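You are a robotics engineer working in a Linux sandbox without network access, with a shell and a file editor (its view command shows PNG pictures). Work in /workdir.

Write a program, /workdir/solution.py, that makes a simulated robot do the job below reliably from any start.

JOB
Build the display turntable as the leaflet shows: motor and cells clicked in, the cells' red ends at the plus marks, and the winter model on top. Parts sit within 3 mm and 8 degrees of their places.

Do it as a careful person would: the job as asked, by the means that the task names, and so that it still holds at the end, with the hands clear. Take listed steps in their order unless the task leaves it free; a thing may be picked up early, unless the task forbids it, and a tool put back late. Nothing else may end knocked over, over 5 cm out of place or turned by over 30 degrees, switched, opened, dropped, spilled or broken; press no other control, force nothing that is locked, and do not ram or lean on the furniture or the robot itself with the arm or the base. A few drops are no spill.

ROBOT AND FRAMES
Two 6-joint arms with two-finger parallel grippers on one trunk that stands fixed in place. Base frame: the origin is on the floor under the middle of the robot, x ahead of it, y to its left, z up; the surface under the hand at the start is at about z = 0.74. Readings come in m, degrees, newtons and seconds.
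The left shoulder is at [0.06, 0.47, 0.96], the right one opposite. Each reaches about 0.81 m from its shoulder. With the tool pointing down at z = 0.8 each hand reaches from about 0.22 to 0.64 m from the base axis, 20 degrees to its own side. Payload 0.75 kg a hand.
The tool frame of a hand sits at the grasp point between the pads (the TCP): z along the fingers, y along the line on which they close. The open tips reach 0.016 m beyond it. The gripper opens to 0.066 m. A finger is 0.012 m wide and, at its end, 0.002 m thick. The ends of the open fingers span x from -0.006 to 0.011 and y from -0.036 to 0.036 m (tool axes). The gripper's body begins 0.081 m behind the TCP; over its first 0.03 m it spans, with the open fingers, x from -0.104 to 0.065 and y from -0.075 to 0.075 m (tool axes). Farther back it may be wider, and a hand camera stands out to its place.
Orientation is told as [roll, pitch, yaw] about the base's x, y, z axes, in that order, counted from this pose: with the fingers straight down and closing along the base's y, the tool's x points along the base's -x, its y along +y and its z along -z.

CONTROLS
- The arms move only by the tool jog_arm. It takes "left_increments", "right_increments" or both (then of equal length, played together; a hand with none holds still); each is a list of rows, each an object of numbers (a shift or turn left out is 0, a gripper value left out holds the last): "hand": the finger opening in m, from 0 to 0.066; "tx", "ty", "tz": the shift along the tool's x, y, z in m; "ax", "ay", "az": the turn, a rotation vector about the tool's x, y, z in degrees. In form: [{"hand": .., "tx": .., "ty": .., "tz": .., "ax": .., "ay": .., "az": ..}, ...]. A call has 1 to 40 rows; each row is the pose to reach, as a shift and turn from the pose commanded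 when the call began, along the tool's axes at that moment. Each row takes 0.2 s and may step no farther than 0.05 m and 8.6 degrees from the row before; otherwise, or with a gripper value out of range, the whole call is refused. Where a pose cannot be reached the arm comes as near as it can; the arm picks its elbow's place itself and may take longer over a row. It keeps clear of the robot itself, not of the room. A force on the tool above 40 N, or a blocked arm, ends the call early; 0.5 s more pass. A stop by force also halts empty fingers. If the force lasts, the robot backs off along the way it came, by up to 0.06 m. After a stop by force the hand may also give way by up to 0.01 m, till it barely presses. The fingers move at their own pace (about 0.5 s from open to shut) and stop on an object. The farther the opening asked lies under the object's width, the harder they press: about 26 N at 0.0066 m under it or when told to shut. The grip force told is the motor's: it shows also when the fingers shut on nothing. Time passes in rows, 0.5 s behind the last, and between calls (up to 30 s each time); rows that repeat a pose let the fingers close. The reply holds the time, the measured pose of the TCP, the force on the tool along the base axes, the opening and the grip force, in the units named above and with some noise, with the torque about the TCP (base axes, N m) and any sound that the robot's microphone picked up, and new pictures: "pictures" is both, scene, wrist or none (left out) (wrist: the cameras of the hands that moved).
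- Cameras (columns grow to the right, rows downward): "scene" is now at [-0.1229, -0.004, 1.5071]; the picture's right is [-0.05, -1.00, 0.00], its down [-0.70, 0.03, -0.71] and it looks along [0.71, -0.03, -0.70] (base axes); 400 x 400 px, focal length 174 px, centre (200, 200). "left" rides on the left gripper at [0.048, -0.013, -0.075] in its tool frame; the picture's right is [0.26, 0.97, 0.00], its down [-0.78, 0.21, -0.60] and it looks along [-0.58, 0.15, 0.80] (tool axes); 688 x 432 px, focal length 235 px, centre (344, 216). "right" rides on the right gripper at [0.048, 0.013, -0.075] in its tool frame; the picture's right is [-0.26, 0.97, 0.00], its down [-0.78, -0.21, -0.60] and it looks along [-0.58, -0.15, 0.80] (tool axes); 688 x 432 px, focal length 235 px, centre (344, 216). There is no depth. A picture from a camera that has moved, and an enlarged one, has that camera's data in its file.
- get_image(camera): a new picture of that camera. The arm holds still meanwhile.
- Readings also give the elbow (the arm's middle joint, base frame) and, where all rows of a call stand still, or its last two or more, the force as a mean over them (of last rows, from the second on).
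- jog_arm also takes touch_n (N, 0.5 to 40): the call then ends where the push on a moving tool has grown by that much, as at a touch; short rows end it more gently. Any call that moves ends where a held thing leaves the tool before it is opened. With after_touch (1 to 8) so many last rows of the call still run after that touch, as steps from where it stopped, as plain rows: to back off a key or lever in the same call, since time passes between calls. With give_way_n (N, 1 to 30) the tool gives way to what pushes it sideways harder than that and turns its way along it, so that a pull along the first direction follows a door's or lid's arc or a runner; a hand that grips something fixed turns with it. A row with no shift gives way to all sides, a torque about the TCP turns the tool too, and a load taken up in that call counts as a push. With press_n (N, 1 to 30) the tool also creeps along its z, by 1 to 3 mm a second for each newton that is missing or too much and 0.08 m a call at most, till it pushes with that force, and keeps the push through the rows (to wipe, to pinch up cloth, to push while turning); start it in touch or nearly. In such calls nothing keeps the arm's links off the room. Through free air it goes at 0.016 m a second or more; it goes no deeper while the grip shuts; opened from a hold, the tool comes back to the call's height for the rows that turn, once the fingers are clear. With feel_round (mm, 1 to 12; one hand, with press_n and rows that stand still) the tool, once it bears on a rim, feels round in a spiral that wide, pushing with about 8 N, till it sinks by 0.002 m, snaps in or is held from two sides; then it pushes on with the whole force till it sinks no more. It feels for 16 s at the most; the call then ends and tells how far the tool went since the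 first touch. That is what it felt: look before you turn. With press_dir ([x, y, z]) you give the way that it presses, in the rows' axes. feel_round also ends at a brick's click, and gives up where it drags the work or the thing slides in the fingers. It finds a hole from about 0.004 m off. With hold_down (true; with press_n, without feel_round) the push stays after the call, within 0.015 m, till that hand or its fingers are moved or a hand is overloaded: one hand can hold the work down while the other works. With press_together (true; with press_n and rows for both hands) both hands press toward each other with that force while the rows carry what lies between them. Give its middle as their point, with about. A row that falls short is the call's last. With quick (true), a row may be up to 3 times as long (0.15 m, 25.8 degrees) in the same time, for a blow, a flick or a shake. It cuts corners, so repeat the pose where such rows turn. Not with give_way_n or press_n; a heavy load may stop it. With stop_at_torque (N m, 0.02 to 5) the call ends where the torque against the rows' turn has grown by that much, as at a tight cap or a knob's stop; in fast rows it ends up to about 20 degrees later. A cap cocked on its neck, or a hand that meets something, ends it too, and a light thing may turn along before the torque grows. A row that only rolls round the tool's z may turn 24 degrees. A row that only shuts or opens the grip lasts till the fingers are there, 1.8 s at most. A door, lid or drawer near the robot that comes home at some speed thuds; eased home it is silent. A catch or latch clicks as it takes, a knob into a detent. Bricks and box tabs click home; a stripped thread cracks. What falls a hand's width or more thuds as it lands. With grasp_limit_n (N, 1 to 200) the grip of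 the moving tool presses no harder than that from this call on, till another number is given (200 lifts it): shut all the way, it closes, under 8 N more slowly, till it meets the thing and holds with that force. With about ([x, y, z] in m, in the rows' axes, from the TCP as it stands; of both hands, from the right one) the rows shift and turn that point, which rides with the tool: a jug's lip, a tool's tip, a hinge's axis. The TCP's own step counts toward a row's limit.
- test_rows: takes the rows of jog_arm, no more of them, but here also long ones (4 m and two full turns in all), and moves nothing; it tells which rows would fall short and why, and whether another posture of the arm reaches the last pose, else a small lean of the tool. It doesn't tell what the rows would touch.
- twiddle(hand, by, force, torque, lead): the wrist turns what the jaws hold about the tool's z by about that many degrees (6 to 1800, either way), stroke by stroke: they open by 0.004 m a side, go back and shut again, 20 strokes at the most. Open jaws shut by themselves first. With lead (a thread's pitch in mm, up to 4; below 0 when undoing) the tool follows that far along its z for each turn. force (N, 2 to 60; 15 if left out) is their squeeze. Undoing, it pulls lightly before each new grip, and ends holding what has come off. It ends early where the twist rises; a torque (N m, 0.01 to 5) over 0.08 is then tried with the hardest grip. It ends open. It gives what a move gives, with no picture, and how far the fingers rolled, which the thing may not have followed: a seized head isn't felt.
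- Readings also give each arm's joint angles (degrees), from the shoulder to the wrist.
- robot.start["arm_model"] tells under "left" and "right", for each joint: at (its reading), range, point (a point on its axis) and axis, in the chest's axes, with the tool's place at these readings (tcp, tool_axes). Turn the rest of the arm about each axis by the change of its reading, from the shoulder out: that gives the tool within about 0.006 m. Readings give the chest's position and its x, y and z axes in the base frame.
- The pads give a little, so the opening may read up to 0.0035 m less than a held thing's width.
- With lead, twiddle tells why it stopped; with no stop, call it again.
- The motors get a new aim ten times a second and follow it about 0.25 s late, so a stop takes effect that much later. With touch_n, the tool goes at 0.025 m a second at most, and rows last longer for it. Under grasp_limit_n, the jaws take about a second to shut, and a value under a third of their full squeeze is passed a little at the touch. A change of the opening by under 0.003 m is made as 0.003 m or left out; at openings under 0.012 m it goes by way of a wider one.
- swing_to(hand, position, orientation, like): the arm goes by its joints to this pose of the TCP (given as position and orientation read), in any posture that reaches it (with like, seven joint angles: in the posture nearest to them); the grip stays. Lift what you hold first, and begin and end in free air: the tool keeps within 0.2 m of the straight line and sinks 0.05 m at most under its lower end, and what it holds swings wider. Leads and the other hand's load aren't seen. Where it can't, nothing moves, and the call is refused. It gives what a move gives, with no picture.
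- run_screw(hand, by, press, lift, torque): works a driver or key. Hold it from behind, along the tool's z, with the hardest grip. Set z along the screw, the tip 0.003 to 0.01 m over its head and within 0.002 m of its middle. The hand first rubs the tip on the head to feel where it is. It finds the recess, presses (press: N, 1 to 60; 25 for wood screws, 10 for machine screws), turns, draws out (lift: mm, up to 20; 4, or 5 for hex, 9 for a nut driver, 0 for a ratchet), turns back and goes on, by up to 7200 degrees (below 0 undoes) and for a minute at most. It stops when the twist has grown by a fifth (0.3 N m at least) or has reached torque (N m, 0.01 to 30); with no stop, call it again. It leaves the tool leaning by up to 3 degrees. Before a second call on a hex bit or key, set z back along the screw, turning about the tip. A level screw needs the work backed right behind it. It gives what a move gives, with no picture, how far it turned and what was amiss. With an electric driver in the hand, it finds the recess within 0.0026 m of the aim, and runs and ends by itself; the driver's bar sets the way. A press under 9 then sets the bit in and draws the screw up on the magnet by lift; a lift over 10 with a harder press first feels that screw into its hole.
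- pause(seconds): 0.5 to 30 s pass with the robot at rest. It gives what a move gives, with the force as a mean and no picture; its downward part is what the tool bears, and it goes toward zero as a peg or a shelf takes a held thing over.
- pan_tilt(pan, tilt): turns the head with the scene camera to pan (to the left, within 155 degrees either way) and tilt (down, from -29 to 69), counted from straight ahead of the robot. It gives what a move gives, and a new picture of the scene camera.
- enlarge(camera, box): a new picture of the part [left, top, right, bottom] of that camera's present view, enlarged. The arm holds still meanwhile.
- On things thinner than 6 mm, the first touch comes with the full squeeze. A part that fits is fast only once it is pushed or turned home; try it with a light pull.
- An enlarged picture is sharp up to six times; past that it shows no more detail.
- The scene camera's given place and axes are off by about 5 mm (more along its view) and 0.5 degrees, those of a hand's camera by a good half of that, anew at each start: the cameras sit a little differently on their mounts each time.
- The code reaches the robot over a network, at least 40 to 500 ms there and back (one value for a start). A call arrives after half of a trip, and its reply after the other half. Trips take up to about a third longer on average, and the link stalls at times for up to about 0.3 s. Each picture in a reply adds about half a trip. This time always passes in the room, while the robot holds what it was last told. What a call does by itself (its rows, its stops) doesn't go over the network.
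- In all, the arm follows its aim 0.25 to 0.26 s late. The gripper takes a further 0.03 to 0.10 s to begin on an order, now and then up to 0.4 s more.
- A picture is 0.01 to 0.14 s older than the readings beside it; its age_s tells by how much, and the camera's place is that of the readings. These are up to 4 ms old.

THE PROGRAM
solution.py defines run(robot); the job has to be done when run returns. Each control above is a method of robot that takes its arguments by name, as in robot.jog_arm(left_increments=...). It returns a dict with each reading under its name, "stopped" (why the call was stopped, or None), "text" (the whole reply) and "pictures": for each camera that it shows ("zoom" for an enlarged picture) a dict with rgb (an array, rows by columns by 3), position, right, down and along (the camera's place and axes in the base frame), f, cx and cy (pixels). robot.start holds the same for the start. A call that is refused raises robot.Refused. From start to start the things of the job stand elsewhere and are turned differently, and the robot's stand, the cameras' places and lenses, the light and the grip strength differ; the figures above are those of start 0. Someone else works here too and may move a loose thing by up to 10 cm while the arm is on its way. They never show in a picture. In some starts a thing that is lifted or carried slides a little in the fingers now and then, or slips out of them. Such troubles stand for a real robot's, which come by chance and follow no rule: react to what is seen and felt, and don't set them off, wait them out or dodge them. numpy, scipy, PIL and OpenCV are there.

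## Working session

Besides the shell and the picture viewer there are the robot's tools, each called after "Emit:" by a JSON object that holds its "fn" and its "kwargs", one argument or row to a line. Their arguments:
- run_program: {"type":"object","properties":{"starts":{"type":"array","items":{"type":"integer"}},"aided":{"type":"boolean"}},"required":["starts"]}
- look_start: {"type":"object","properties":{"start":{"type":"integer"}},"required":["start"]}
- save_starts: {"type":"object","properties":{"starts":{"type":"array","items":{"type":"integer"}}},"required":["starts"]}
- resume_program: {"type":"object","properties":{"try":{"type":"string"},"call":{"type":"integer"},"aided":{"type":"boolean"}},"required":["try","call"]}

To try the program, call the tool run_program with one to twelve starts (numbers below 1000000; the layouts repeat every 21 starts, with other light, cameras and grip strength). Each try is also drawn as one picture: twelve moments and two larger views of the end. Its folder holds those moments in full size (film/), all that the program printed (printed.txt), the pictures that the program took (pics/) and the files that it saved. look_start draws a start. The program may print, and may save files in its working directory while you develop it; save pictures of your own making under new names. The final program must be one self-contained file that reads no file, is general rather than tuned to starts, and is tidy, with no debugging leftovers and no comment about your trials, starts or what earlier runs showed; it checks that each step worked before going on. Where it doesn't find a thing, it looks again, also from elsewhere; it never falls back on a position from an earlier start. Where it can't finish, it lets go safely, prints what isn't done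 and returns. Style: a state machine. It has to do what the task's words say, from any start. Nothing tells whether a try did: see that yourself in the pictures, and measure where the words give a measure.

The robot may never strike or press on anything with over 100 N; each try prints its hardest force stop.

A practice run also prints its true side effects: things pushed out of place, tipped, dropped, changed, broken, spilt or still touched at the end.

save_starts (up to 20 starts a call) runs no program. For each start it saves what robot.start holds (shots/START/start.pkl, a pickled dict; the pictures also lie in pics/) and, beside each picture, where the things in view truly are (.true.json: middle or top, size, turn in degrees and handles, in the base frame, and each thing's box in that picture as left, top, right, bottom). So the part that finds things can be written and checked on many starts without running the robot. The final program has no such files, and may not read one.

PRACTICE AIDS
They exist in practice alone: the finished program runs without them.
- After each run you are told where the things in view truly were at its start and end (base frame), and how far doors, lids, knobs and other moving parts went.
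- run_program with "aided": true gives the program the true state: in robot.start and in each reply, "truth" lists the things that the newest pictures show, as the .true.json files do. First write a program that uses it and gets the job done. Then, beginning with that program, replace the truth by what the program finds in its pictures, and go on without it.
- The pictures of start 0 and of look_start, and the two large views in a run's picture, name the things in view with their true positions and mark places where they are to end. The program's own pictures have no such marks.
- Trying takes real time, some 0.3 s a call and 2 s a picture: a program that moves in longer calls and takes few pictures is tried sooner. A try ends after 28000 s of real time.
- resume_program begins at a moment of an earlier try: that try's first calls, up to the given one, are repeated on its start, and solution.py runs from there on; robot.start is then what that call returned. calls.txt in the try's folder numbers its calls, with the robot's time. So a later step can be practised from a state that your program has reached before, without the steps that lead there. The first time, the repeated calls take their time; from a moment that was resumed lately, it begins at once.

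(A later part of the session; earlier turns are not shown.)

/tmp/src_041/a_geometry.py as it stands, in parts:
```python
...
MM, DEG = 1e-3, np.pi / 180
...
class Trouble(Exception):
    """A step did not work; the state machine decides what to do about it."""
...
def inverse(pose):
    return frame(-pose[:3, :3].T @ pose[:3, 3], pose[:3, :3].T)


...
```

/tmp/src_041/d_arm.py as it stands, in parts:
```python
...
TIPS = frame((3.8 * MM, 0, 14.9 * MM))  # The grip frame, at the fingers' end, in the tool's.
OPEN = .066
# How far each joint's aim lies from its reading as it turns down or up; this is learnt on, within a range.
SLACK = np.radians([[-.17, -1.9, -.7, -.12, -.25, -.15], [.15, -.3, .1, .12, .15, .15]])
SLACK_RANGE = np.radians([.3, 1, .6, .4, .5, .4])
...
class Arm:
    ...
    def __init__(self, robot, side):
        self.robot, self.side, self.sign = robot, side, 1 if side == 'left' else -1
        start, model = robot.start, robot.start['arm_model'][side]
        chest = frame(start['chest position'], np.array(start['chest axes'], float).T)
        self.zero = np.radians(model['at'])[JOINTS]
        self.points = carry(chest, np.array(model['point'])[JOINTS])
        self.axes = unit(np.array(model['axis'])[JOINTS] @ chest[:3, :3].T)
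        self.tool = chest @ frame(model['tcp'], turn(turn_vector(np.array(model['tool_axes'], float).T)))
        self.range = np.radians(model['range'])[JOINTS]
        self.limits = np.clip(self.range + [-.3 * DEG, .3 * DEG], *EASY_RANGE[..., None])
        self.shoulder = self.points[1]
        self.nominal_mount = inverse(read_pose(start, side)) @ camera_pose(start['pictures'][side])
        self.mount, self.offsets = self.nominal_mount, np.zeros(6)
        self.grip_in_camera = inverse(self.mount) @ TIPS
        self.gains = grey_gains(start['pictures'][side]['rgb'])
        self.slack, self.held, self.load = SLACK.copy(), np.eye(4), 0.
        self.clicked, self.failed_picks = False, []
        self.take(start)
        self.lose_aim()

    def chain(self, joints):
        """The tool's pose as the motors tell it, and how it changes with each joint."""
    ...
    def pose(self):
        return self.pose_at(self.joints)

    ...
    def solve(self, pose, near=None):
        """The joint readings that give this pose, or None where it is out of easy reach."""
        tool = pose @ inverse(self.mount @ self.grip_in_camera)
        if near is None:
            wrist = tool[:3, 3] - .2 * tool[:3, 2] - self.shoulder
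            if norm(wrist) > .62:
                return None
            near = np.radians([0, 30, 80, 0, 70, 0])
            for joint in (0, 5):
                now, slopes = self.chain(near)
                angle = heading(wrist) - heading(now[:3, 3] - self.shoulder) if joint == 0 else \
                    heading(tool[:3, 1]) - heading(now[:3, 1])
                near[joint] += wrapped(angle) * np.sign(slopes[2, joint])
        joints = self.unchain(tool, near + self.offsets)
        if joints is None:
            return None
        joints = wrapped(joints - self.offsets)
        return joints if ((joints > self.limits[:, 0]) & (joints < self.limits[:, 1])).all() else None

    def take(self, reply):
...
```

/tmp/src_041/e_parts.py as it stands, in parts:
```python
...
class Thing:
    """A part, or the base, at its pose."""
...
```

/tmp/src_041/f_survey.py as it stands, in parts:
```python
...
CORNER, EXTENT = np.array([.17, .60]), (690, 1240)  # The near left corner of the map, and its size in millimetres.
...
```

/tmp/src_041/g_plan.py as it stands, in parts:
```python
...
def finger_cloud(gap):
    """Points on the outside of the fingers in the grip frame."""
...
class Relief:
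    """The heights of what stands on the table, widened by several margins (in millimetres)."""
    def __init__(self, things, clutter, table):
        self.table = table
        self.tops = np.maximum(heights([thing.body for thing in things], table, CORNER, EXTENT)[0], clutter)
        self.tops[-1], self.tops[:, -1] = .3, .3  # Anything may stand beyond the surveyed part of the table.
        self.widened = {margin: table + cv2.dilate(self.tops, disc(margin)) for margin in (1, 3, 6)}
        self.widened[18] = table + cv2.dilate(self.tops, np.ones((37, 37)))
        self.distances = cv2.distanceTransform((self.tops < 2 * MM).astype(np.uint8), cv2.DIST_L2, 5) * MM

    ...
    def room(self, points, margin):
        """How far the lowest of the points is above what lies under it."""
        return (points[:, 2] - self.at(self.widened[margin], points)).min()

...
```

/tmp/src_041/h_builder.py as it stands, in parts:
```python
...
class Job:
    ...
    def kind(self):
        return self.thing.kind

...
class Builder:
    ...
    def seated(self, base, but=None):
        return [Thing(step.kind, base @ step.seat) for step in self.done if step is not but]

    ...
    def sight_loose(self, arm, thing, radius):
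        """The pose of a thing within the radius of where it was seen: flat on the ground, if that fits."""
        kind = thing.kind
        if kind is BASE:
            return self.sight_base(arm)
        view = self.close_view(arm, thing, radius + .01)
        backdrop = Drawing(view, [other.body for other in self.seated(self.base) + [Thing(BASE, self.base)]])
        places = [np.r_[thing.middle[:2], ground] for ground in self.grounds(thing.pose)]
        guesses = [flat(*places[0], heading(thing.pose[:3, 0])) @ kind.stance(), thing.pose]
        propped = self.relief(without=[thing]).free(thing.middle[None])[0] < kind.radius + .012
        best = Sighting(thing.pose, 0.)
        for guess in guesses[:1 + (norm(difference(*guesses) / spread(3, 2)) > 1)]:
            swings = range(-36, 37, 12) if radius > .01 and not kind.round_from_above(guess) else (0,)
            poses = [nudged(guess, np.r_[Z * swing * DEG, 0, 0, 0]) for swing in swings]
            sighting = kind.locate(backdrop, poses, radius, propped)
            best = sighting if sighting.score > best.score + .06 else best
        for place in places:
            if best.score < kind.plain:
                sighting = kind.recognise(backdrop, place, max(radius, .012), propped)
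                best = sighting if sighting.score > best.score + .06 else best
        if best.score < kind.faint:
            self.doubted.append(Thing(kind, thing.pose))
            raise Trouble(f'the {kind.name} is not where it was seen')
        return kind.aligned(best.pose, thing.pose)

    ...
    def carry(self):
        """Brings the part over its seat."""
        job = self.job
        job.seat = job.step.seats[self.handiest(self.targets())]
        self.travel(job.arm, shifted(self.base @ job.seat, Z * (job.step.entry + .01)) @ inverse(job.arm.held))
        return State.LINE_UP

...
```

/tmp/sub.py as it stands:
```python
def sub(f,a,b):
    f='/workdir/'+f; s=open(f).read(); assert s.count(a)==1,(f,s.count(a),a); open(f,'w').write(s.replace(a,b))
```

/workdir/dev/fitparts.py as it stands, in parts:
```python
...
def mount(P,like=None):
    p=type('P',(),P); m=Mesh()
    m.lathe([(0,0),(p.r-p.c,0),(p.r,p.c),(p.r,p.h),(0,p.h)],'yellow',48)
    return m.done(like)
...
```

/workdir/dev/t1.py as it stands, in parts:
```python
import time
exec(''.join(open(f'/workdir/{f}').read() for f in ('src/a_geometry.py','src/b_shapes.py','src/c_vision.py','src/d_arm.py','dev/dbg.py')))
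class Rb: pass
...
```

```bash
cd /workdir; grep -n "body" runs/041_start640/dev.txt | head -10; sed -n 1,80p runs/041_start640/dev.txt | cut -c1-200; ls runs/041_start640 | head -30
```

```text
   0 SURVEY t=0/0
  13     platter 1.00 model 0.97 large gear 0.96 cell 0.92 cell 0.76 roller 0.92 roller 0.91 roller 0.87 small gear 0.88 motor 0.95
  13 CALIBRATE t=8/43
  20     base right 0.97 762 mm[-6.27 -2.61 1.51] deg[2.0 1.6 -0.9] 
  22     base right 0.97 716 mm[-0.70 -1.28 -0.35] deg[-0.1 0.0 0.1] 
  24     base right 0.99 755 mm[-0.12 -0.15 0.28] deg[-0.2 0.2 -0.0] 
  26     base right 0.97 696 mm[0.20 -0.16 -0.21] deg[-0.1 -0.0 0.0] 
  28     base right 0.98 551 mm[-0.61 0.81 -0.30] deg[0.2 0.0 -0.0] 
  31     base left 0.96 799 mm[-9.44 8.98 -1.63] deg[-2.6 3.6 0.4] 
  33     base left 0.97 688 mm[-1.61 -1.87 0.00] deg[-0.4 0.4 -0.2] 
  35     base left 0.95 717 mm[-0.52 0.75 -0.16] deg[0.3 -0.1 -0.0] 
  37     base left 0.97 741 mm[0.26 0.23 0.32] deg[0.1 -0.0 0.1] 
  39     base left 0.98 542 mm[1.22 0.75 -0.94] deg[0.1 -0.3 -0.1] 
  39     [ 2.06  0.24 -0.25 -5.21 -0.36  2.94  0.9   0.3  -0.33 -2.39 -0.   -0.09] table 740.1 [-3.65 -4.44  0.12]
  39 FETCH t=83/99 large gear right spot [ 0.27 -0.1   0.74] cost 0.1 pitch 0 [284.1 -7.3 740.1 | 0.0 0.0 0.0]
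  42     loose large gear 0.05 0.09 0.10 0.09 0.07 0.10 0.09 0.10 0.15 mm[0.00 0.00 0.00] deg[0.0 0.0 0.0] z -0.0 tilt 0
  42 fetch: the large gear is not where it was seen
  42 RECOVER t=93/106
  46 SURVEY t=98/108
  56     platter 1.00 model 0.97 cell 0.94 cell 0.76 roller 0.97 roller 0.89 roller 0.89 small gear 0.88 motor 0.61
  56 FETCH t=102/126 motor left spot [0.27 0.17 0.74] cost 0.7 pitch 0 [317.1 96.9 740.1 | -0.0 0.0 0.0]
  58     loose motor 0.68 0.75 0.77 mm[-2.93 -0.71 0.00] deg[0.0 0.0 -0.0] z -0.0 tilt 0
  60     loose motor 0.52 0.54 0.62 mm[0.06 -0.33 0.00] deg[-0.0 -0.0 -0.0] z -0.0 tilt 0
  64     sink mm[-0.38 0.07 5.85] deg[0.7 1.2 0.2] F [-2.4  2.6  2.3] | 3
  66     sink mm[0.12 0.30 -0.54] deg[0.8 1.1 -0.2] F [-2.6  3.   0.6] | 2
  68 SET_DOWN t=130/141
  78     sink mm[0.65 -0.38 -0.49] deg[-0.3 0.0 -0.2] F [-2.6  3.9 16.8] | 7
  81 FETCH t=144/155 base right spot [0.33 0.04 0.74] cost 8.4 pitch -32 [567.6 -15.2 748.1 | 0.0 0.0 -87.9]
  84     base right 0.99 555 mm[-0.20 0.80 0.12] deg[0.1 0.0 0.0] 
  86     base right 0.98 683 mm[0.09 0.00 0.14] deg[0.0 0.0 -0.1] 
  90     sink mm[-0.07 -0.50 6.68] deg[-0.4 0.1 -0.4] F [-3.2 -2.6  2.4] | 3
  92     sink mm[0.39 0.26 0.19] deg[-0.4 0.1 -0.5] F [-1.8 -1.5  2.2] | 2
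  93 DRAG t=164/171
  99     base right 0.99 522 mm[-1.84 5.10 0.73] deg[0.0 -0.0 -75.1] 
 101     base right 0.98 715 mm[0.27 -0.38 0.46] deg[-0.0 -0.1 0.0] 
 103     base right 0.99 695 mm[-0.14 -0.05 -0.16] deg[-0.0 0.0 -0.1] 
 105     base right 0.95 822 mm[0.07 -0.05 0.13] deg[-0.0 -0.2 -0.1] 
 107     base right 0.95 480 mm[0.10 0.70 0.21] deg[0.1 -0.0 0.2] 
 110     base left 0.92 631 mm[1.11 1.89 0.69] deg[0.1 -0.2 -0.3] 
 112     base left 0.98 700 mm[-0.02 0.60 0.09] deg[-0.2 0.1 -0.1] 
 114     base left 0.99 854 mm[-0.05 0.52 -0.04] deg[0.2 -0.1 -0.0] 
 116     base left 0.96 755 mm[-0.33 0.12 0.31] deg[-0.2 -0.2 -0.0] 
 118     base left 0.97 516 mm[1.18 -0.46 -0.01] deg[-0.1 -0.1 -0.1] 
 118 FETCH t=235/234 cell left seat cost 2.9 pitch 0 [319.4 185.4 747.1 | -0.0 -0.0 -103.4]
 120     loose cell 0.98 0.98 0.99 mm[1.56 -2.18 -0.20] deg[0.0 -0.0 0.0] z 6.4 tilt 0
 122     loose cell 0.99 1.00 1.00 mm[-0.36 0.16 0.20] deg[0.0 -0.0 0.1] z 6.6 tilt 0
 126     sink mm[-0.13 0.02 6.87] deg[0.1 0.6 0.0] F [-2.1  2.   1.7] | 3
 129     sink mm[1.04 -1.07 0.72] deg[-0.3 0.5 0.1] F [-1.1  0.4  2.4] | 3
 131 CARRY t=251/246
 135     held cell 0.91 0.89 mm[-0.14 -0.11 -0.38] deg[-0.0 0.0 -0.3] gap 13.1
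 136     base left 0.96 803 mm[-0.45 0.09 -0.41] deg[0.0 -0.1 -0.1] 
 140 SEAT t=262/258 cell 0 [0. 0. 0.] [  53.   36.   92.    8.   45. -113.]
 147       HEARD snap F [-3.  5.  9.]
 149     sink mm[-0.59 0.36 0.36] deg[0.1 0.2 0.1] F [-3.6  6.6 15.2] | 0.2,0.3,12.2/1 -0.0,-1.2,9.0/1 -0.5,-1.1,6.7/3 -0.6,-0.7,5.0/6 -0.5,-0.2,4.5/11 -0.9,0.5,1.8/8 -0.7,0.5,0.5/9 -0.6,0.4,0.5/12 -0
 149     press 22 dz 0.0 F [-3.6  6.6 15.2] [] 
 152 CHECK t=274/270
 154 FETCH t=276/272 cell left seat cost 2.0 pitch 0 [534.5 353.5 747.1 | 0.0 0.0 -63.0]
 158     loose cell 0.98 0.98 0.99 mm[0.91 -2.09 -1.51] deg[0.0 0.0 -0.9] z 5.0 tilt 0
 161     loose cell 0.73 0.81 0.79 mm[-0.05 0.44 0.29] deg[-0.1 -0.0 -0.1] z 5.3 tilt 0
 164     sink mm[-0.59 -0.25 6.25] deg[0.2 0.0 -0.1] F [-1.8 -0.6  2. ] | 2
 166     sink mm[-0.17 -0.44 -0.52] deg[0.4 -0.1 -0.1] F [-1.7  0.3  1.8] | 2
 168 CARRY t=299/289
 172     held cell 0.79 0.79 mm[-0.40 -0.13 -0.83] deg[-0.0 0.3 -0.4] gap 13.1
 173     base left 0.94 339 mm[0.13 0.15 -0.13] deg[-0.2 0.1 -0.2] 
 174 SEAT t=310/302 cell 0 [0. 0. 0.] [53. 40. 84.  3. 64. 69.]
 184     sink mm[0.36 -0.58 2.63] deg[-0.2 0.3 0.1] F [-3.8  3.8  9.4] | -0.2,0.1,15.6/2 -0.2,0.2,11.5/1 0.6,-0.9,9.2/1 0.6,-1.1,7.8/1 0.2,-0.6,6.3/6 0.3,-0.7,5.9/7 0.6,-0.8,4.3/7 0.3,-0.6,2.8/5 0.3,-
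 185       HEARD snap F [ 0.4  0.8 17.6]
 185     press 22 dz -1.7 F [ 0.4  0.8 17.6] [17] 
 188 CHECK t=325/319
 189 FETCH t=326/320 motor left seat cost 1.5 pitch 0 [270.0 170.0 740.1 | 0.0 0.0 -60.0]
 193     loose motor 0.51 0.60 0.59 mm[2.25 -2.16 0.47] deg[0.0 0.0 -0.0] z -0.0 tilt 0
 195     loose motor 0.61 0.59 0.62 mm[0.06 0.01 -0.00] deg[0.0 -0.0 -0.0] z -0.0 tilt 0
 199     sink mm[-0.16 0.33 7.05] deg[0.3 -0.3 -0.2] F [-1.1  0.6  1.8] | 3
 201     sink mm[-0.25 0.32 -0.08] deg[0.4 -0.3 -0.3] F [-0.7  0.8  1.8] | 2
 203 CARRY t=343/337
 207     held motor 0.65 0.69 mm[0.08 -0.04 -0.50] deg[-0.1 -0.4 0.0] gap 22.7
 208     base left 0.93 605 mm[-0.62 0.63 -0.33] deg[-0.0 0.2 -0.2] 
 211 SEAT t=353/350 motor 0 [0. 0. 0.] [50. 57. 50.  6. 74. 35.]
 216     sink mm[-0.50 -0.76 0.66] deg[-0.0 -0.3 -0.0] F [-3.1  3.5 11.6] | -0.6,0.7,5.4/2 0.3,-1.1,5.1/5 -1.0,-0.2,1.0/5 -0.6,-0.7,0.8/8 -0.5,-0.8,0.7/11
 217       HEARD snap F [ 1.5 -1.6 19.3]
calls.txt
dev.txt
film
film.png
log.pkl
o001_13_survey.jpg
o002_42_looselargegear.jpg
o003_56_survey.jpg
o004_58_loosemotor.jpg
o005_60_loosemotor.jpg
o006_120_loosecell.jpg
o007_122_loosecell.jpg
o008_135_heldcell.jpg
o009_158_loosecell.jpg
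o010_161_loosecell.jpg
o011_172_heldcell.jpg
o012_193_loosemotor.jpg
o013_195_loosemotor.jpg
o014_207_heldmotor.jpg
o015_225_sitslargegear.jpg
o016_228_sitslargegear.jpg
o017_231_sitslargegear.jpg
o018_234_sitslargegear.jpg
o019_255_survey.jpg
o020_258_sitslargegear.jpg
o021_261_sitslargegear.jpg
o022_264_sitslargegear.jpg
o023_267_sitslargegear.jpg
o024_288_survey.jpg
o025_291_sitslargegear.jpg
```

```bash
cd /workdir; grep -l "robot's body\|robot.s body" runs/*/dev.txt runs/*/calls.txt 2>/dev/null | head; grep -h "base right spot\|base left spot" runs/03*/dev.txt runs/041*/dev.txt | sed 's/.*spot //' | cut -c1-20 | sort | uniq -c | sort -k2 | head -50; grep -n "roller" runs/041_start638/dev.txt | tail -40 | cut -c1-190; ls runs/041_start638/*.pkl | head -30
```

```text
      3 [0.32 0.03 0.74] cos
      1 [0.33 0.03 0.74] cos
     32 [0.33 0.04 0.74] cos
      4 [0.34 0.03 0.74] cos
     12 [0.34 0.04 0.74] cos
      1 [0.35 0.04 0.74] cos
229: 616     sits roller False 0.11 mm[-2.10 1.74 0.01] deg[-0.0 -0.0 1.2]
231: 619     sits roller False 0.16 mm[0.14 -0.17 -0.01] deg[-0.0 -0.0 0.5]
233: 622     sits roller False 0.92 mm[0.73 -0.35 0.01] deg[-0.0 -0.0 0.2]
235: 625     sits roller False 0.13 mm[0.48 0.13 -0.00] deg[0.0 -0.0 2.7]
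236: 631 FETCH t=1033/1285 roller left spot [0.26 0.21 0.74] cost 16.1 pitch -48 [184.3 224.3 751.5 | -64.5 25.5 123.9]
243: 651     sits roller False 0.00 mm[0.00 -0.00 0.00] deg[0.0 0.0 0.0]
245: 654     sits roller False 0.17 mm[0.11 -0.13 -0.01] deg[-0.0 -0.0 -0.1]
247: 657     sits roller False 0.00 mm[0.67 -0.32 -0.00] deg[-0.0 -0.1 0.2]
249: 660     sits roller False 0.14 mm[0.53 -0.09 0.00] deg[0.0 -0.0 2.8]
250: 666 FETCH t=1119/1357 roller left spot [0.26 0.21 0.74] cost 22.6 pitch -48 [183.9 224.9 751.4 | -59.0 30.9 113.3]
254: 683     platter 1.00 model 0.87 roller 0.65
256: 685     loose roller 0.60 0.53 0.52 0.49 0.53 0.56 0.40 0.35 0.46 0.44 0.37 0.42 mm[33.09 -7.04 0.02] deg[0.0 0.0 -38.2] z 17.0 tilt 0
257: 685 examine: the roller cannot be taken where it lies
260: 694     platter 0.93 model 0.87 roller 0.51
262: 696     loose roller 0.51 0.84 0.63 mm[35.40 -5.50 0.04] deg[0.0 0.0 42.0] z 17.1 tilt 0
263: 696 FETCH t=1204/1460 roller left seat cost 10.3 pitch 16 [328.3 80.5 759.2 | 0.0 0.0 -12.2]
264: 698     loose roller 0.34 0.85 0.24 mm[0.11 -0.17 -0.35] deg[-0.0 -0.0 -1.5] z 16.7 tilt 0
265: 702     loose roller 0.42 0.14 0.17 0.42 0.33 0.25 0.23 0.18 0.15 0.21 0.28 0.27 mm[0.00 0.00 0.00] deg[0.0 0.0 0.0] z 16.7 tilt 0
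266: 702 grasp: the roller is not where it was seen
272: 719     sits roller False 0.03 mm[-0.86 -0.22 0.00] deg[0.0 -0.0 0.2]
274: 722     sits roller False 0.14 mm[0.04 -0.38 -0.01] deg[-0.0 -0.0 -0.0]
276: 725     sits roller False 0.00 mm[0.89 -0.12 -0.00] deg[-0.0 -0.0 -0.1]
278: 728     sits roller False 0.15 mm[0.57 -0.41 0.01] deg[0.0 -0.0 2.5]
279: 734 FETCH t=1293/1542 roller left spot [0.26 0.2  0.74] cost 19.1 pitch 40 [183.9 225.0 751.3 | -62.6 27.4 120.2]
286: 752     sits roller False 0.03 mm[-1.21 0.25 -0.00] deg[-0.0 -0.0 0.2]
288: 755     sits roller False 0.19 mm[0.20 -0.19 -0.01] deg[-0.0 -0.0 -0.2]
290: 758     sits roller False 0.00 mm[0.00 -0.00 0.00] deg[0.0 0.0 0.0]
292: 761     sits roller False 0.14 mm[0.70 -0.11 0.01] deg[-0.0 -0.0 2.9]
293: 767 FETCH t=1368/1603 roller left seat cost 6.9 pitch 16 [184.1 224.7 751.3 | -22.9 51.7 44.1]
300: 786     sits roller False 0.01 mm[-0.61 -0.00 -0.00] deg[0.0 -0.0 0.2]
302: 789     sits roller False 0.16 mm[0.01 -0.16 -0.01] deg[-0.0 -0.0 0.2]
304: 792     sits roller False 0.00 mm[0.78 -0.48 0.00] deg[0.0 0.0 0.7]
306: 795     sits roller False 0.13 mm[0.80 -0.31 0.01] deg[0.0 0.0 2.0]
307: 801 FETCH t=1448/1667 roller left seat cost 4.1 pitch 0 [184.3 225.3 751.1 | -0.0 -0.0 -120.1]
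314: 819     sits roller False 0.03 mm[-0.72 -0.24 0.00] deg[0.0 -0.0 0.2]
316: 822     sits roller False 0.15 mm[0.02 -0.29 -0.01] deg[-0.0 -0.0 0.4]
318: 825     sits roller False 0.00 mm[0.64 -0.56 -0.01] deg[-0.0 -0.0 -0.2]
320: 828     sits roller False 0.14 mm[0.46 -0.26 0.01] deg[0.0 -0.0 2.3]
321: 834 FETCH t=1523/1725 roller left seat cost 11.1 pitch 16 [184.2 223.8 751.2 | -23.7 51.4 45.5]
324: 836 Not done: roller, platter, model
runs/041_start638/log.pkl
runs/041_start638/state117.pkl
runs/041_start638/state149.pkl
runs/041_start638/state191.pkl
runs/041_start638/state224.pkl
runs/041_start638/state270.pkl
runs/041_start638/state316.pkl
runs/041_start638/state348.pkl
runs/041_start638/state38.pkl
runs/041_start638/state393.pkl
runs/041_start638/state409.pkl
runs/041_start638/state441.pkl
runs/041_start638/state484.pkl
runs/041_start638/state488.pkl
runs/041_start638/state520.pkl
runs/041_start638/state522.pkl
runs/041_start638/state539.pkl
runs/041_start638/state560.pkl
runs/041_start638/state579.pkl
runs/041_start638/state613.pkl
runs/041_start638/state631.pkl
runs/041_start638/state648.pkl
runs/041_start638/state666.pkl
runs/041_start638/state683.pkl
runs/041_start638/state694.pkl
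runs/041_start638/state716.pkl
runs/041_start638/state734.pkl
runs/041_start638/state749.pkl
runs/041_start638/state767.pkl
runs/041_start638/state783.pkl
```

```bash
cd /workdir; cat src/b_shapes.py | sed -n 60,160p; cat dev/dbg.py | head -120
```

```text
        self.edges = np.array([(a, b, index, owner[b, a]) for (a, b), index in owner.items() if a < b])
        return self


def oblong(x, y):
    return [(-x, -y), (x, -y), (x, y), (-x, y)]


def spot(x, y, z=0., degrees=0.):
    return flat(x * MM, y * MM, z * MM, degrees * DEG)


FLOOR = 8 * MM
POST, RING = (-33.23, 33.23), (-57.23, 33.23)  # Where the small gear and the motor go.
BAYS, FORKS = (-30, -60), (90, 210, 330)  # The y of each cell and the direction of each roller.
FINGER_END = [(x, y, 0) for x in (-5, 5) for y in (-.13, 1.5)]


def base_shape():
    """Origin: on the floor plate under the spindle; +x toward the plus marks, -y toward the switch."""
    shape = Shape().lathe([(0, -8), (89, -8), (89, 0), (0, 0)], 'floor', sides=48)
    shape.lathe([(92, 0), (92, 13.9), (88, 13.9), (88, 0)], 'dark', sides=96)
    for place, radius, top in (((0, 0), 4, 50), (POST, 3, 33)):
        shape.lathe([(0, 0), (2 * radius, 0), (2 * radius, 18), (0, 18)], ['post', 'post', 'floor'], spot(*place))
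        pin = [(0, 18), (radius, 18), (radius, top - 2.3), (radius - 1.15, top), (0, top)]
        shape.lathe(pin, 'steel', spot(*place), 20)
    shape.lathe([(15.45, 0), (15.45, 6.9), (13.7, 6.9), (12.33, 5.5), (12.33, 0)], 'dark', spot(*RING))
    half = [(6.45, 0), (6.45, 30.85), (4.6, 30.85), (2.9, 28.4), (2.9, 24.35)]
    for degrees, (low, high) in itertools.product(FORKS, ((63.1, 66.35), (77.7, 81))):
        shape.prism(half + [(-y, z) for y, z in half[::-1]], low, high, 'dark', spot(0, 0, 0, degrees) @ ALONG_X)
    for y in BAYS:
        shape.prism(oblong(25.2, 4.05), 0, 1.2, 'bed', spot(0, y))
        for degrees, x in itertools.product((0, 180), (-18, 18)):
            clip = [(7.65, 0), (10.55, 0), (10.55, 10.7), (9.1, 10.7), (7.65, 8.7)]
            shape.prism(clip, x - 2.9, x + 2.9, 'dark', spot(0, y, 0, degrees) @ ALONG_X)
        for degrees in (90, 270):
            contact = [(25.75, 0), (26.65, 0), (26.65, 11), (28.7, 13.8), (27.8, 14.3), (25.75, 11)]
            shape.prism(contact, -5.8, 5.8, 'steel', spot(0, y, 0, degrees) @ ALONG_X)
        shape.prism(oblong(6.5, 1.58), 0, .15, 'red', spot(38, y)).prism(oblong(1.58, 6.5), 0, .15, 'red', spot(38, y))
        shape.prism(oblong(6.5, 1.58), 0, .15, 'bed', spot(-38, y))
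    return shape.prism(oblong(8.8, 2), 2.2, 9.5, 'red', spot(0, -92.4)).done()


def cell_shape():
    """Along x, the red end at +x."""
    profile = [(0, -25), (6.4, -25), (7, -24.4), (7, 9), (7, 23), (6.4, 23.6), (2.6, 23.6), (2.6, 25), (0, 25)]
    return Shape().lathe(profile, ['pale', 'green', 'green', 'red', 'red', 'red', 'steel', 'steel'], ALONG_X, 24).done()


def roller_shape():
    half = [(0, 9.5), (2.5, 9.5), (2.5, 5), (7.6, 5), (9, 3.6)]
    paints = ['steel'] * 2 + ['orange'] * 5 + ['steel'] * 2
    return Shape().lathe([(r, -x) for r, x in half] + half[::-1], paints, ALONG_X, 24).done()


def motor_shape():
    shape = Shape().lathe([(0, 0), (10.9, 0), (12, 1.1), (12, 15.9), (10.9, 17), (0, 17)], 'steel')
    return shape.lathe([(0, 18), (6, 18), (6, 24), (0, 24)], 'brass', sides=24).done()


def gear_shape(radius, hub, bore, paint):
    """The disc's radius is taken halfway up the teeth."""
    profile = [(radius, 0), (radius, 5.3), (hub, 5.3), (hub, 13), (bore, 13), (bore, 0)]
    return Shape().lathe(profile, [paint] * 4 + ['bore', paint], sides=40).done()


def platter_shape():
    shape = Shape().lathe([(0, 0), (91, 0), (91, 21), (87, 21), (0, 21)], ['dark'] * 3 + ['felt'], sides=96)
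    return shape.lathe([(0, 21), (18, 21), (18, 35), (16, 37), (0, 37)], 'dark').done()


def model_shape():
    """Origin: under the middle of the mount; the gun points along -y."""
    shape = Shape().lathe([(0, 0), (25, 0), (25, 20), (0, 20)], 'yellow').prism(oblong(23.5, 46), 20, 26, 'dark')
    hull = [(25, -40, 26), (25, 49, 26), (25, 49, 39.5), (25, -25, 39.5), (25, -40, 36), (15, -50, 33), (15, -50, 26)]
    turret = [(16, -11, 39.5), (7, -22, 39.5), (16, 22, 39.5), (14.5, -10, 51), (6, -21, 51), (14.5, 20, 51)]
    for piece in (hull, turret, [(1.5, y, z) for y in (-83, -21) for z in (44.5, 47)]):
        shape.hull(piece + [(-x, y, z) for x, y, z in piece], 'winter')
    return shape.done()


def fingertips_shape(gap):
    """In the grip frame: the origin lies between the ends of the fingers, which point along z."""
    finger = FINGER_END + [(-20.8, 4.35, -45), (14.1, 4.35, -45), (14.1, 21.7, -45), (-20.8, 14.2, -45)]
    shape = Shape()
    for side in (1, -1):
        shape.hull(np.array(finger) * (1, side, 1), 'finger', frame(Y * side * gap / 2))
    shape.done().paints[shape.normals[:, 2] < -.9] = PAINT['hidden']
    return shape


def hand_shape(gap):
    """All that the hand hides from its own camera, in the grip frame."""
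    finger = FINGER_END + [(-33, 7.5, -78), (16, 5, -52), (16, 25.5, -52), (-33, 30, -78)]
    root = [(x, y, z) for x, z in ((14, -49), (25, -60), (25, -75), (-33, -78)) for y in (7, 38)]
    shape = Shape().prism(oblong(28, 62), -88, -76, 'hidden', spot(-10, 0))
    for side, piece in itertools.product((1, -1), (finger, root)):
        shape.hull(np.array(piece) * (1, side, 1), 'hidden', frame(Y * side * gap / 2))
    return shape.done()



# ---- development only
import pickle
np.set_printoptions(suppress=True, linewidth=200, precision=2)
def show(p): return '[%s | %s]' % (' '.join('%.1f' % v for v in p[:3,3]*1e3), ' '.join('%.1f' % v for v in np.degrees(turn_vector(p[:3,:3]))))
def d6(d): return 'mm[%s] deg[%s]' % (' '.join('%.2f' % v for v in d[3:]*1e3), ' '.join('%.1f' % v for v in np.degrees(d[:3])))
def overlay(view, bodies, sc=1., g=.7, screens=False):
    im = np.clip(255*(np.clip(view.image,0,255)/255.)**g,0,255).astype(np.uint8); im = cv2.resize(im, None, fx=sc, fy=sc, interpolation=cv2.INTER_CUBIC)
    for b,(shape,pose) in enumerate(bodies):
        o = Outline(Drawing(view, [x for i,x in enumerate(bodies) if i!=b]), shape, pose, True, 4.)
        for u,s in zip(o.pixels,o.signed): cv2.circle(im, tuple(np.round(((u+.5)*sc-.5)*8).astype(int)), 6, ((0,255,0) if b%2==0 else (255,255,0)) if s else (0,200,255), -1, cv2.LINE_AA, 3)
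    if screens:
        m = cv2.resize((Drawing(view, []).paint==PAINT['hidden']).astype(np.uint8), im.shape[1::-1], interpolation=cv2.INTER_NEAREST)
        im[(cv2.dilate(m,np.ones((2,2)))-m)>0]=(255,0,255)
    return im
def tile(name, ims, cols=3):
    h=max(i.shape[0] for i in ims); w=max(i.shape[1] for i in ims); rows=-(-len(ims)//cols)
    A=np.zeros((h*rows,w*cols,3),np.uint8)
    for k,i in enumerate(ims): A[k//cols*h:k//cols*h+i.shape[0],k%cols*w:k%cols*w+i.shape[1]]=i
    cv2.imwrite(name,A[...,::-1])
class Logged:
    def __init__(s,robot): s.robot=robot; s.start=robot.start; s.Refused=robot.Refused; s.log=[]
    def __getattr__(s,name):
        def call(**k):
            r=getattr(s.robot,name)(**k); s.log.append((name,k,{a:b for a,b in r.items() if a!='pictures'})); return r
        return call
    def save(s): pickle.dump(s.log,open('log.pkl','wb'))
STD=None
def news(a):
    return [l for l in a.reply['text'].split('\n') if l.strip() and not l.startswith(('left','right','chest','head','time_s')) or 'sound' in l or 'click' in l]
```

```bash
cd /workdir; cat > /tmp/e1.py <<'EOF'
exec(open('/tmp/sub.py').read())
sub('src/d_arm.py', """OPEN = .066
""", """OPEN = .066
DECK = np.array([.177, .83])  # The x of the front and the z of the top of the robot's own deck.
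""")
sub('src/d_arm.py', """        self.grip_in_camera = inverse(self.mount) @ TIPS
        self.gains""", """        self.grip_in_camera = inverse(self.mount) @ TIPS
        self.outline = np.r_[carry(TIPS, finger_cloud(OPEN)), [self.mount[:3, 3]]]
        self.gains""")
sub('src/d_arm.py', """        return joints if ((joints > self.limits[:, 0]) & (joints < self.limits[:, 1])).all() else None
""", """        within = ((joints > self.limits[:, 0]) & (joints < self.limits[:, 1])).all()
        return joints if within and (pose[0, 3] > DECK[0] + .15 or self.clears_deck(joints)) else None

    def clears_deck(self, joints):
        \"\"\"Whether the open fingers and the camera keep off the deck by these readings, as the robot demands.\"\"\"
        return (carry(self.chain(joints)[0], self.outline)[:, ::2] - DECK).max(1).min() > .012
""")
sub('src/g_plan.py', """        self.widened = {""", """        self.tops[:, :round((DECK[0] - CORNER[0]) / MM) + 1] = DECK[1] - table
        self.widened = {""")
sub('src/h_builder.py', """        if best.score < kind.faint:
            self.doubted.append(Thing(kind, thing.pose))
            raise Trouble(f'the {kind.name} is not where it was seen')
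""", """        buried = Relief(self.seated(self.base), 0., self.table).room(carry(best.pose, [kind.middle]), 1) < 0
        if best.score < kind.faint or buried:
            self.doubted.append(Thing(kind, thing.pose))
            raise Trouble(f'the {kind.name} is not where it was seen')
""")
EOF
python3 /tmp/e1.py; cat dev/wrap.py | head -90; cat /tmp/h617.py; cat dev/dry2.py
```

```text
import time,os,sys,traceback
NAMES={'green cell':CELL,'orange roller':ROLLER,'small motor':MOTOR,'small gear':SMALL_GEAR,'large gear':LARGE_GEAR,'turntable platter':PLATTER,'turntable base':BASE,'mounted winter model':MODEL}
class G: cap=2700; stop=99; n=0; robot=None; b=None; verbose=False; last=None; state=None
_print=print
def print(*a):
    with open('dev.txt','a') as f:
        _print('%4d'%len(G.robot.log),*a,file=f)
        if sys.exc_info()[0] and issubclass(sys.exc_info()[0],BAD_DATA): _print(traceback.format_exc(),file=f)
def saveview(view,bodies,tag):
    G.n+=1; n='%03d_%d_%s'%(G.n,len(G.robot.log),tag.replace(' ',''))
    cv2.imwrite('o%s.jpg'%n,overlay(view,bodies)[...,::-1],[cv2.IMWRITE_JPEG_QUALITY,85])
    pickle.dump((cv2.imencode('.png',view.image.clip(0,255).astype(np.uint8))[1],view.f,view.centre,view.pose,[p for _,p in bodies],[p for _,p in view.screens],G.gap),open('v%s.pkl'%n,'wb'))
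def wrap(cls,name):
    def deco(f):
        orig=getattr(cls,name); setattr(cls,name,lambda *a,**k:f(orig,*a,**k))
    return deco
@wrap(Arm,'look')
def _(o,s,*a,**k):
    G.last=o(s,*a,**k); G.gap=s.gap; return G.last
@wrap(Arm,'listen')
def _(o,s,r):
    o(s,r)
    if r.get('heard') and G.robot: print('      HEARD',r['heard'],'F',s.force)
@wrap(Kind,'fit')
def _(o,s,*a,**k):
    r=o(s,*a,**k); G.fits.append(r); return r
@wrap(Model,'fit')
def _(o,s,*a,**k):
    r=o(s,*a,**k); G.fits.append(r); return r
G.fits=[]
def scores(): return ' '.join('%.2f'%f.score for f in G.fits[:12])
@wrap(Calibration,'update')
def _(o,s,arm,view,sg):
    d=difference(sg.pose,s.base); r=o(s,arm,view,sg); print('    base',arm.side,'%.2f'%sg.score,sg.count,d6(d),'' if r else 'SURPRISE')
    if sg.score<.8 or not r: saveview(view,[(PLATTER.shape,sg.pose@COVER.seat) if COVER in G.b.done else (BASE.shape,sg.pose)],'base')
    return r
@wrap(Builder,'sight_base')
def _(o,s,arm,*a):
    try: return o(s,arm,*a)
    except Trouble: saveview(G.last,[(BASE.shape,s.calibration.base)],'nobase'); raise
@wrap(Builder,'sight_loose')
def _(o,s,arm,thing,radius):
    G.fits=[]; p=thing.pose
    try: p=o(s,arm,thing,radius); return p
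    finally:
        if thing.kind is not BASE: print('    loose',thing.kind.name,scores(),d6(difference(p,thing.pose)),'z %.1f tilt %.0f'%((p[2,3]-s.table)*1e3,np.degrees(np.arccos(min(1,p[2,2]))))); saveview(G.last,[(thing.kind.shape,p)],'loose'+thing.kind.name)
@wrap(Builder,'sight_held')
def _(o,s,arm):
    G.fits=[]; h=arm.held; k=s.job.thing.kind
    try: o(s,arm)
    finally: print('    held',k.name,scores(),d6(difference(arm.held,h)),'gap %.1f'%(arm.gap*1e3)); saveview(G.last,[(k.shape,arm.held)],'held'+k.name)
@wrap(Builder,'sits')
def _(o,s,arm,step,base):
    G.fits=[]; r=o(s,arm,step,base); f=max(G.fits,key=lambda f:f.score); print('    sits',step.kind.name,r,scores(),d6(difference(inverse(base)@f.pose,step.seat))); saveview(G.last,[(step.kind.shape,f.pose)],'sits'+step.kind.name); return r
@wrap(Arm,'sink')
def _(o,s,goal,*a,**k):
    tr=[]; nd=s.nudge
    def nudge(*x,**y): nd(*x,**y); tr.append('%.1f,%.1f,%.1f/%d'%(*s.miss(goal)[3:]*1e3,s.force[2]))
    s.nudge=nudge
    try: return o(s,goal,*a,**k)
    finally: del s.nudge; print('    sink',d6(s.miss(goal)),'F',s.force,'|',' '.join(tr) if G.state in('seat','press') else len(tr))
@wrap(Arm,'press')
def _(o,s,f):
    z=s.pose[2,3]; n=len(G.robot.log)
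    try: o(s,f)
    finally: print('    press',f,'dz %.1f'%((s.pose[2,3]-z)*1e3),'F',s.force,[int(r[s.side+'_contact_force'][2]) for _,_,r in G.robot.log[n:]],s.reply['stopped'] or '')
def state(name):
    @wrap(Builder,name)
    def _(o,s):
        G.b=s; j=s.job; G.state=name
        if time.time()-G.t0>G.cap or len(s.done)>=G.stop and name=='choose': print('END by cap'); return State.DONE
        if name=='choose': dump(s)
        if name not in ('choose','grasp','line_up') and not (name=='press' and (j.arm.clicked or not j.step.clicks)):
            print(name.upper(),'t=%d/%d'%(max(a.reply['time_s'] for a in s.arms),time.time()-G.t0),*((j.kind.name,j.arm.side,'seat' if j.step else 'spot %s'%j.spot,'cost %.1f pitch %d'%(j.plan.cost,j.plan.grip.pitch),show(j.thing.pose)) if name=='fetch' else (j.kind.name,len(j.misses),j.aside*1e3,np.degrees(j.arm.joints).round()) if name=='seat' else ()))
        r=o(s)
        if name=='survey': print('   ',' '.join('%s %.2f'%(t.kind.name,t.score) for t in s.loose))
        if name=='calibrate': print('   ',s.calibration.state[[0,1,2,3,4,5,12,13,14,15,16,17]]/DEG,'table %.1f'%(s.table*1e3),s.correction*1e3)
        return r
for _n in State:
    if _n is not State.DONE: state(_n.name.lower())
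@wrap(Survey,'clutter')
def _(o,s):
    c=o(s); G.n+=1; im=overlay(s.view,s.known,g=1)
    for lo,col in ((.005,(0,0,255)),(.02,(255,0,255))):
        m=(c>lo).astype(np.uint8); im[(cv2.dilate(m,np.ones((2,2)))-m)>0]=col
    n='%03d_%d_survey'%(G.n,len(G.robot.log)); cv2.imwrite('o%s.jpg'%n,np.rot90(im)[...,::-1]); v=s.view
    pickle.dump((cv2.imencode('.png',v.image.clip(0,255).astype(np.uint8))[1],v.f,v.centre,v.pose,[],[],0),open('v%s.pkl'%n,'wb')); return c
KINDS=list(NAMES.values())
def dump(s):
    arm=lambda a:{k:getattr(a,k) for k in ('mount','nominal_mount','offsets','grip_in_camera','gains','slack','aim','adrift','zero','points','axes','tool','limits','shoulder','joints','gap','force')}
G.cap=520
@wrap(Builder,'run')
def _(o,s):
    s.done=list(STEPS[:7]); s.clicked=list(STEPS[:3]); o(s)
# planner only: parts are moved or slip at random; counts dead ends
src=open('/workdir/dev/dry.py').read(); exec(src[:src.index("if __name__")])
def fits(b,thing,pose):
    rel=b.relief(without=[BASE if thing.kind is BASE else thing]+([t.kind for t in b.seated(b.base)]*0))
    if thing.kind is BASE: rel=Relief(b.loose,b.clutter,b.table)
    pts=carry(pose,thing.kind.shape.corners); pts=np.r_[pts,(pts+pose[:3,3])/2]
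    return rel.free(pts).min()>.0005 and pts[:,0].min()>.225 and (thing.kind is BASE or apart(pose,b.base)>BASE.radius*.95)
def trial(seed):
    rng=np.random.default_rng(seed); s=seed%20; b=setup(s); out=[]; t0=time.time()
    moves=set(rng.integers(0,14,2)); slips=set(rng.integers(0,10,2)); result='LOOP'
    for n in range(40):
        st=b.choose()
        if st is State.SEARCH: b.done.append(b.to_do[0]); continue
        if st is State.DONE: result='ok'; break
        if st is not State.FETCH: result='STUCK %s'%[(t.kind.name,t.middle.round(3).tolist(),'r=%.3f'%min(norm((t.middle-a.shoulder)[:2]) for a in b.arms),'tilt %d'%np.degrees(np.arccos(min(1,t.pose[2,2])))) for t in b.lying_about(b.to_do[0].kind)]; break
        j=b.job; k=j.kind; t=j.thing
        if n in moves:
            for _ in range(30):
                d=rng.uniform(.03,.1)*turn(Z*rng.uniform(0,7))@X; p=nudged(t.pose,np.r_[Z*rng.uniform(-1.2,1.2),d])
                if fits(b,t,p):
                    if k is BASE: b.calibration.base_moved(p)
                    else: t.pose=p
                    out.append('[moved %s %.2f %.2f]'%(k.name,*p[:2,3])); break
            continue
        out.append('%s%s%s'%(k.name[:3],j.arm.side[0].upper(),'' if j.step else '>(%.2f %.2f)'%tuple(j.spot[:2])))
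        if k is BASE: b.calibration.base_moved(b.spot_poses(t,j.spot)[0]); continue
        if n in slips and k in SMALL:
            end=(b.base@j.step.seat)[:3,3] if j.step else j.spot
            at=t.middle+rng.uniform(0,1)*(end-t.middle)+rng.normal(0,.025,3)
            if rng.random()<.5: at=b.base[:3,3]+turn(Z*rng.uniform(0,7))@X*.05
            tip=rng.choice((0,)+k.tumbles) if k in (ROLLER,MOTOR) else 0; away=unit((at-b.base[:3,3])*(1,1,0)); yaw=rng.uniform(0,7)
            for d in np.arange(0,.12,.002):
                p=flat(*(at+away*d)[:2],b.table,yaw)@k.stance(tip)
                if apart(p,b.base)>BASE.radius*.95 and fits(b,t,p): t.pose=p; out.append('[slip %.2f %.2f tip %d gap %d]'%(*p[:2,3],tip,(apart(p,b.base)-BASE.radius)*1e3)); break
            continue
        if j.step: b.loose.remove(t); b.done.append(j.step)
        else:
            b.loose.remove(t); j.arm.held=inverse(j.plan.grip.pose); j.arm.gap=j.plan.grip.hold.width*MM; P=b.spot_poses(t,j.spot,j.tipped)
            p=P[b.handiest(P)]; j.arm.held=np.eye(4)
            if j.tipped==24: p=flat(*j.spot)@k.stance()
            b.loose.append(Thing(k,p))
    if result!='ok': pickle.dump((b.base,[(KINDS.index(t.kind),t.pose) for t in b.loose],len(b.done)),open('/tmp/dry_%d.pkl'%seed,'wb'))
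    print(seed,result,'%.0fs'%(time.time()-t0),' '.join(out) if result!='ok' else len(out),flush=True)
KINDS=list(NAMES.values())
def again(seed):
    b=setup(seed%20); base,loose,n=pickle.load(open('/tmp/dry_%d.pkl'%seed,'rb')); b.calibration.base_moved(base); b.loose=[Thing(KINDS[k],p) for k,p in loose]; b.done=list(STEPS[:n]); return b
if __name__=='__main__':
    for seed in map(int,sys.argv[1:]):
        try: trial(seed)
        except Trouble as e: print(seed,'TROUBLE',e,flush=True)
```

```bash
cd /workdir; sed -n 80,125p runs/041_start640/dev.txt | cut -c1-200; echo; grep -n "CHECK\|SEARCH\|drop\|SURVEY" runs/041_start638/dev.txt | cut -c1-100 | head -40; sed -n 90,140p dev/wrap.py
```

```text
 217       HEARD snap F [ 1.5 -1.6 19.3]
 217     press 22 dz -1.1 F [ 1.5 -1.6 19.3] [19] 
 220 CHECK t=363/362
 221 SEARCH t=364/362
 224     base right 0.93 678 mm[-0.00 -0.66 -0.39] deg[-0.0 0.0 -0.1] 
 225     sits large gear False 0.08 mm[1.71 2.11 -0.08] deg[0.1 0.0 -5.2]
 227     base right 0.93 647 mm[0.28 -0.56 0.26] deg[0.1 -0.1 0.0] 
 228     sits large gear False 0.06 mm[-0.03 0.47 -0.01] deg[0.0 -0.0 0.5]
 230     base right 0.94 618 mm[-0.33 0.18 -0.10] deg[0.1 0.1 -0.1] 
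 231     sits large gear False 0.16 mm[1.11 2.61 -0.01] deg[0.0 0.0 1.5]
 233     base right 0.91 655 mm[-0.16 0.01 0.09] deg[0.1 -0.2 -0.0] 
 234     sits large gear False 0.11 mm[-2.21 3.25 -0.01] deg[0.0 0.0 -1.2]
 238 FETCH t=409/400 large gear left seat cost 0.3 pitch 0 [208.7 -66.0 740.8 | 0.0 -0.0 0.0]
 239 fetch: the left arm did not arrive: out of reach
 239 RECOVER t=412/402
 245 SURVEY t=418/406
 255     platter 1.00 model 0.97 roller 0.92 roller 0.91 roller 0.91 small gear 0.88
 255 SEARCH t=423/421
 257     base right 0.94 678 mm[-0.05 -0.07 -0.01] deg[0.0 0.0 -0.1] 
 258     sits large gear False 0.05 mm[-0.03 0.22 -0.00] deg[-0.0 0.0 0.5]
 260     base right 0.93 646 mm[-0.08 -0.11 -0.19] deg[0.1 -0.0 0.0] 
 261     sits large gear False 0.07 mm[0.17 0.79 -0.00] deg[0.0 -0.0 -0.2]
 263     base right 0.93 622 mm[-0.15 -0.33 -0.14] deg[0.1 -0.0 -0.1] 
 264     sits large gear False 0.13 mm[0.97 2.64 -0.04] deg[0.0 -0.0 -1.1]
 266     base right 0.92 658 mm[0.05 0.19 -0.04] deg[0.1 -0.2 -0.0] 
 267     sits large gear False 0.09 mm[-1.91 3.02 -0.01] deg[0.0 0.0 -0.4]
 271 FETCH t=470/459 large gear left seat cost 0.4 pitch 0 [209.1 -66.4 740.9 | 0.0 -0.0 -0.0]
 272 fetch: the left arm did not arrive: out of reach
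 272 RECOVER t=474/461
 278 SURVEY t=480/465
 288     platter 1.00 model 0.98 roller 0.90 roller 0.88 roller 0.85 small gear 0.88
 288 SEARCH t=485/480
 290     base right 0.94 667 mm[0.02 0.04 -0.06] deg[-0.0 -0.0 -0.0] 
 291     sits large gear False 0.09 mm[2.61 1.96 -0.03] deg[0.0 0.0 -0.6]
 293     base right 0.92 649 mm[-0.01 -0.12 0.08] deg[0.2 -0.1 0.1] 
 294     sits large gear False 0.07 mm[0.47 0.95 -0.00] deg[0.0 -0.0 0.0]
 296     base right 0.93 621 mm[-0.08 -0.08 -0.22] deg[0.0 0.0 -0.1] 
 297     sits large gear False 0.15 mm[1.10 2.62 -0.00] deg[0.0 0.0 0.7]
 299     base right 0.91 665 mm[0.10 -0.09 0.05] deg[0.1 -0.2 -0.1] 
 300     sits large gear False 0.10 mm[-1.98 2.95 0.03] deg[-0.0 0.0 0.1]
 304 FETCH t=532/514 large gear left seat cost 0.4 pitch 0 [208.6 -66.6 740.9 | 0.0 -0.0 -0.0]
 305 fetch: the left arm did not arrive: out of reach
 305 RECOVER t=535/516
 312 SURVEY t=542/520
 322     platter 1.00 model 0.97 roller 0.90 roller 0.89 roller 0.89 small gear 0.88
 322 SEARCH t=546/540

1:   0 SURVEY t=0/0
43: 115 CHECK t=227/214
56: 148 CHECK t=268/252
73: 190 CHECK t=320/303
81: 210 set_down: test drop
83: 215 SURVEY t=351/334
95: 267 CHECK t=414/416
112: 313 CHECK t=464/481
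122: 334 carry: test drop
124: 339 SURVEY t=494/506
140: 390 CHECK t=560/597
147: 400 SURVEY t=573/614
168: 481 CHECK t=684/740
184: 510 SURVEY t=745/841
194: 530 SURVEY t=805/948
203: 551 SURVEY t=861/1034
212: 570 SURVEY t=909/1133
225: 604 SURVEY t=970/1224
227: 613 SEARCH t=978/1240
239: 638 SURVEY t=1053/1296
241: 648 SEARCH t=1063/1314
253: 673 SURVEY t=1140/1369
259: 685 SURVEY t=1170/1421
268: 706 SURVEY t=1227/1480
270: 716 SEARCH t=1237/1498
282: 740 SURVEY t=1309/1551
284: 749 SEARCH t=1312/1564
296: 774 SURVEY t=1386/1613
298: 783 SEARCH t=1392/1628
310: 807 SURVEY t=1462/1675
312: 816 SEARCH t=1468/1687
    arm=lambda a:{k:getattr(a,k) for k in ('mount','nominal_mount','offsets','grip_in_camera','gains','slack','aim','adrift','zero','points','axes','tool','limits','shoulder','joints','gap','force')}
    c=s.calibration
    pickle.dump(dict(arms=[arm(a) for a in s.arms],cal=(c.state,c.covariance,c.mounts),correction=s.correction,loose=[(KINDS.index(t.kind),t.pose) for t in s.loose],clutter=cv2.imencode('.png',(s.clutter*1e4).astype(np.uint16))[1],done=[STEPS.index(x) for x in s.done],clicked=[STEPS.index(x) for x in s.clicked],inspected=s.inspected),open('state%d.pkl'%len(G.robot.log),'wb'))
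def restore(s,d):
    for a,x in zip(s.arms,d['arms']): a.__dict__.update(x)
    c=s.calibration; c.state,c.covariance,c.mounts=d['cal']; s.correction=d['correction']; s.calibrated=True
    s.loose=[Thing(KINDS[k],p) for k,p in d['loose']]; s.clutter=cv2.imdecode(d['clutter'],-1).astype(np.float32)/1e4; s.done=[STEPS[i] for i in d['done']]; s.clicked=[STEPS[i] for i in d['clicked']]; s.inspected=d['inspected']
_run=run
def run(robot):
    G.robot=robot=Logged(robot); G.t0=time.time()
    if 'left' not in robot.start['pictures']:
        robot.start=dict(robot.start,pictures={c:robot.get_image(camera=c)['pictures'][c] for c in ('left','right','scene')})
    try: _run(robot)
    except Exception: _print(traceback.format_exc())
    finally: robot.save(); print('END done',len(G.b.done),'real %d'%(time.time()-G.t0))
```

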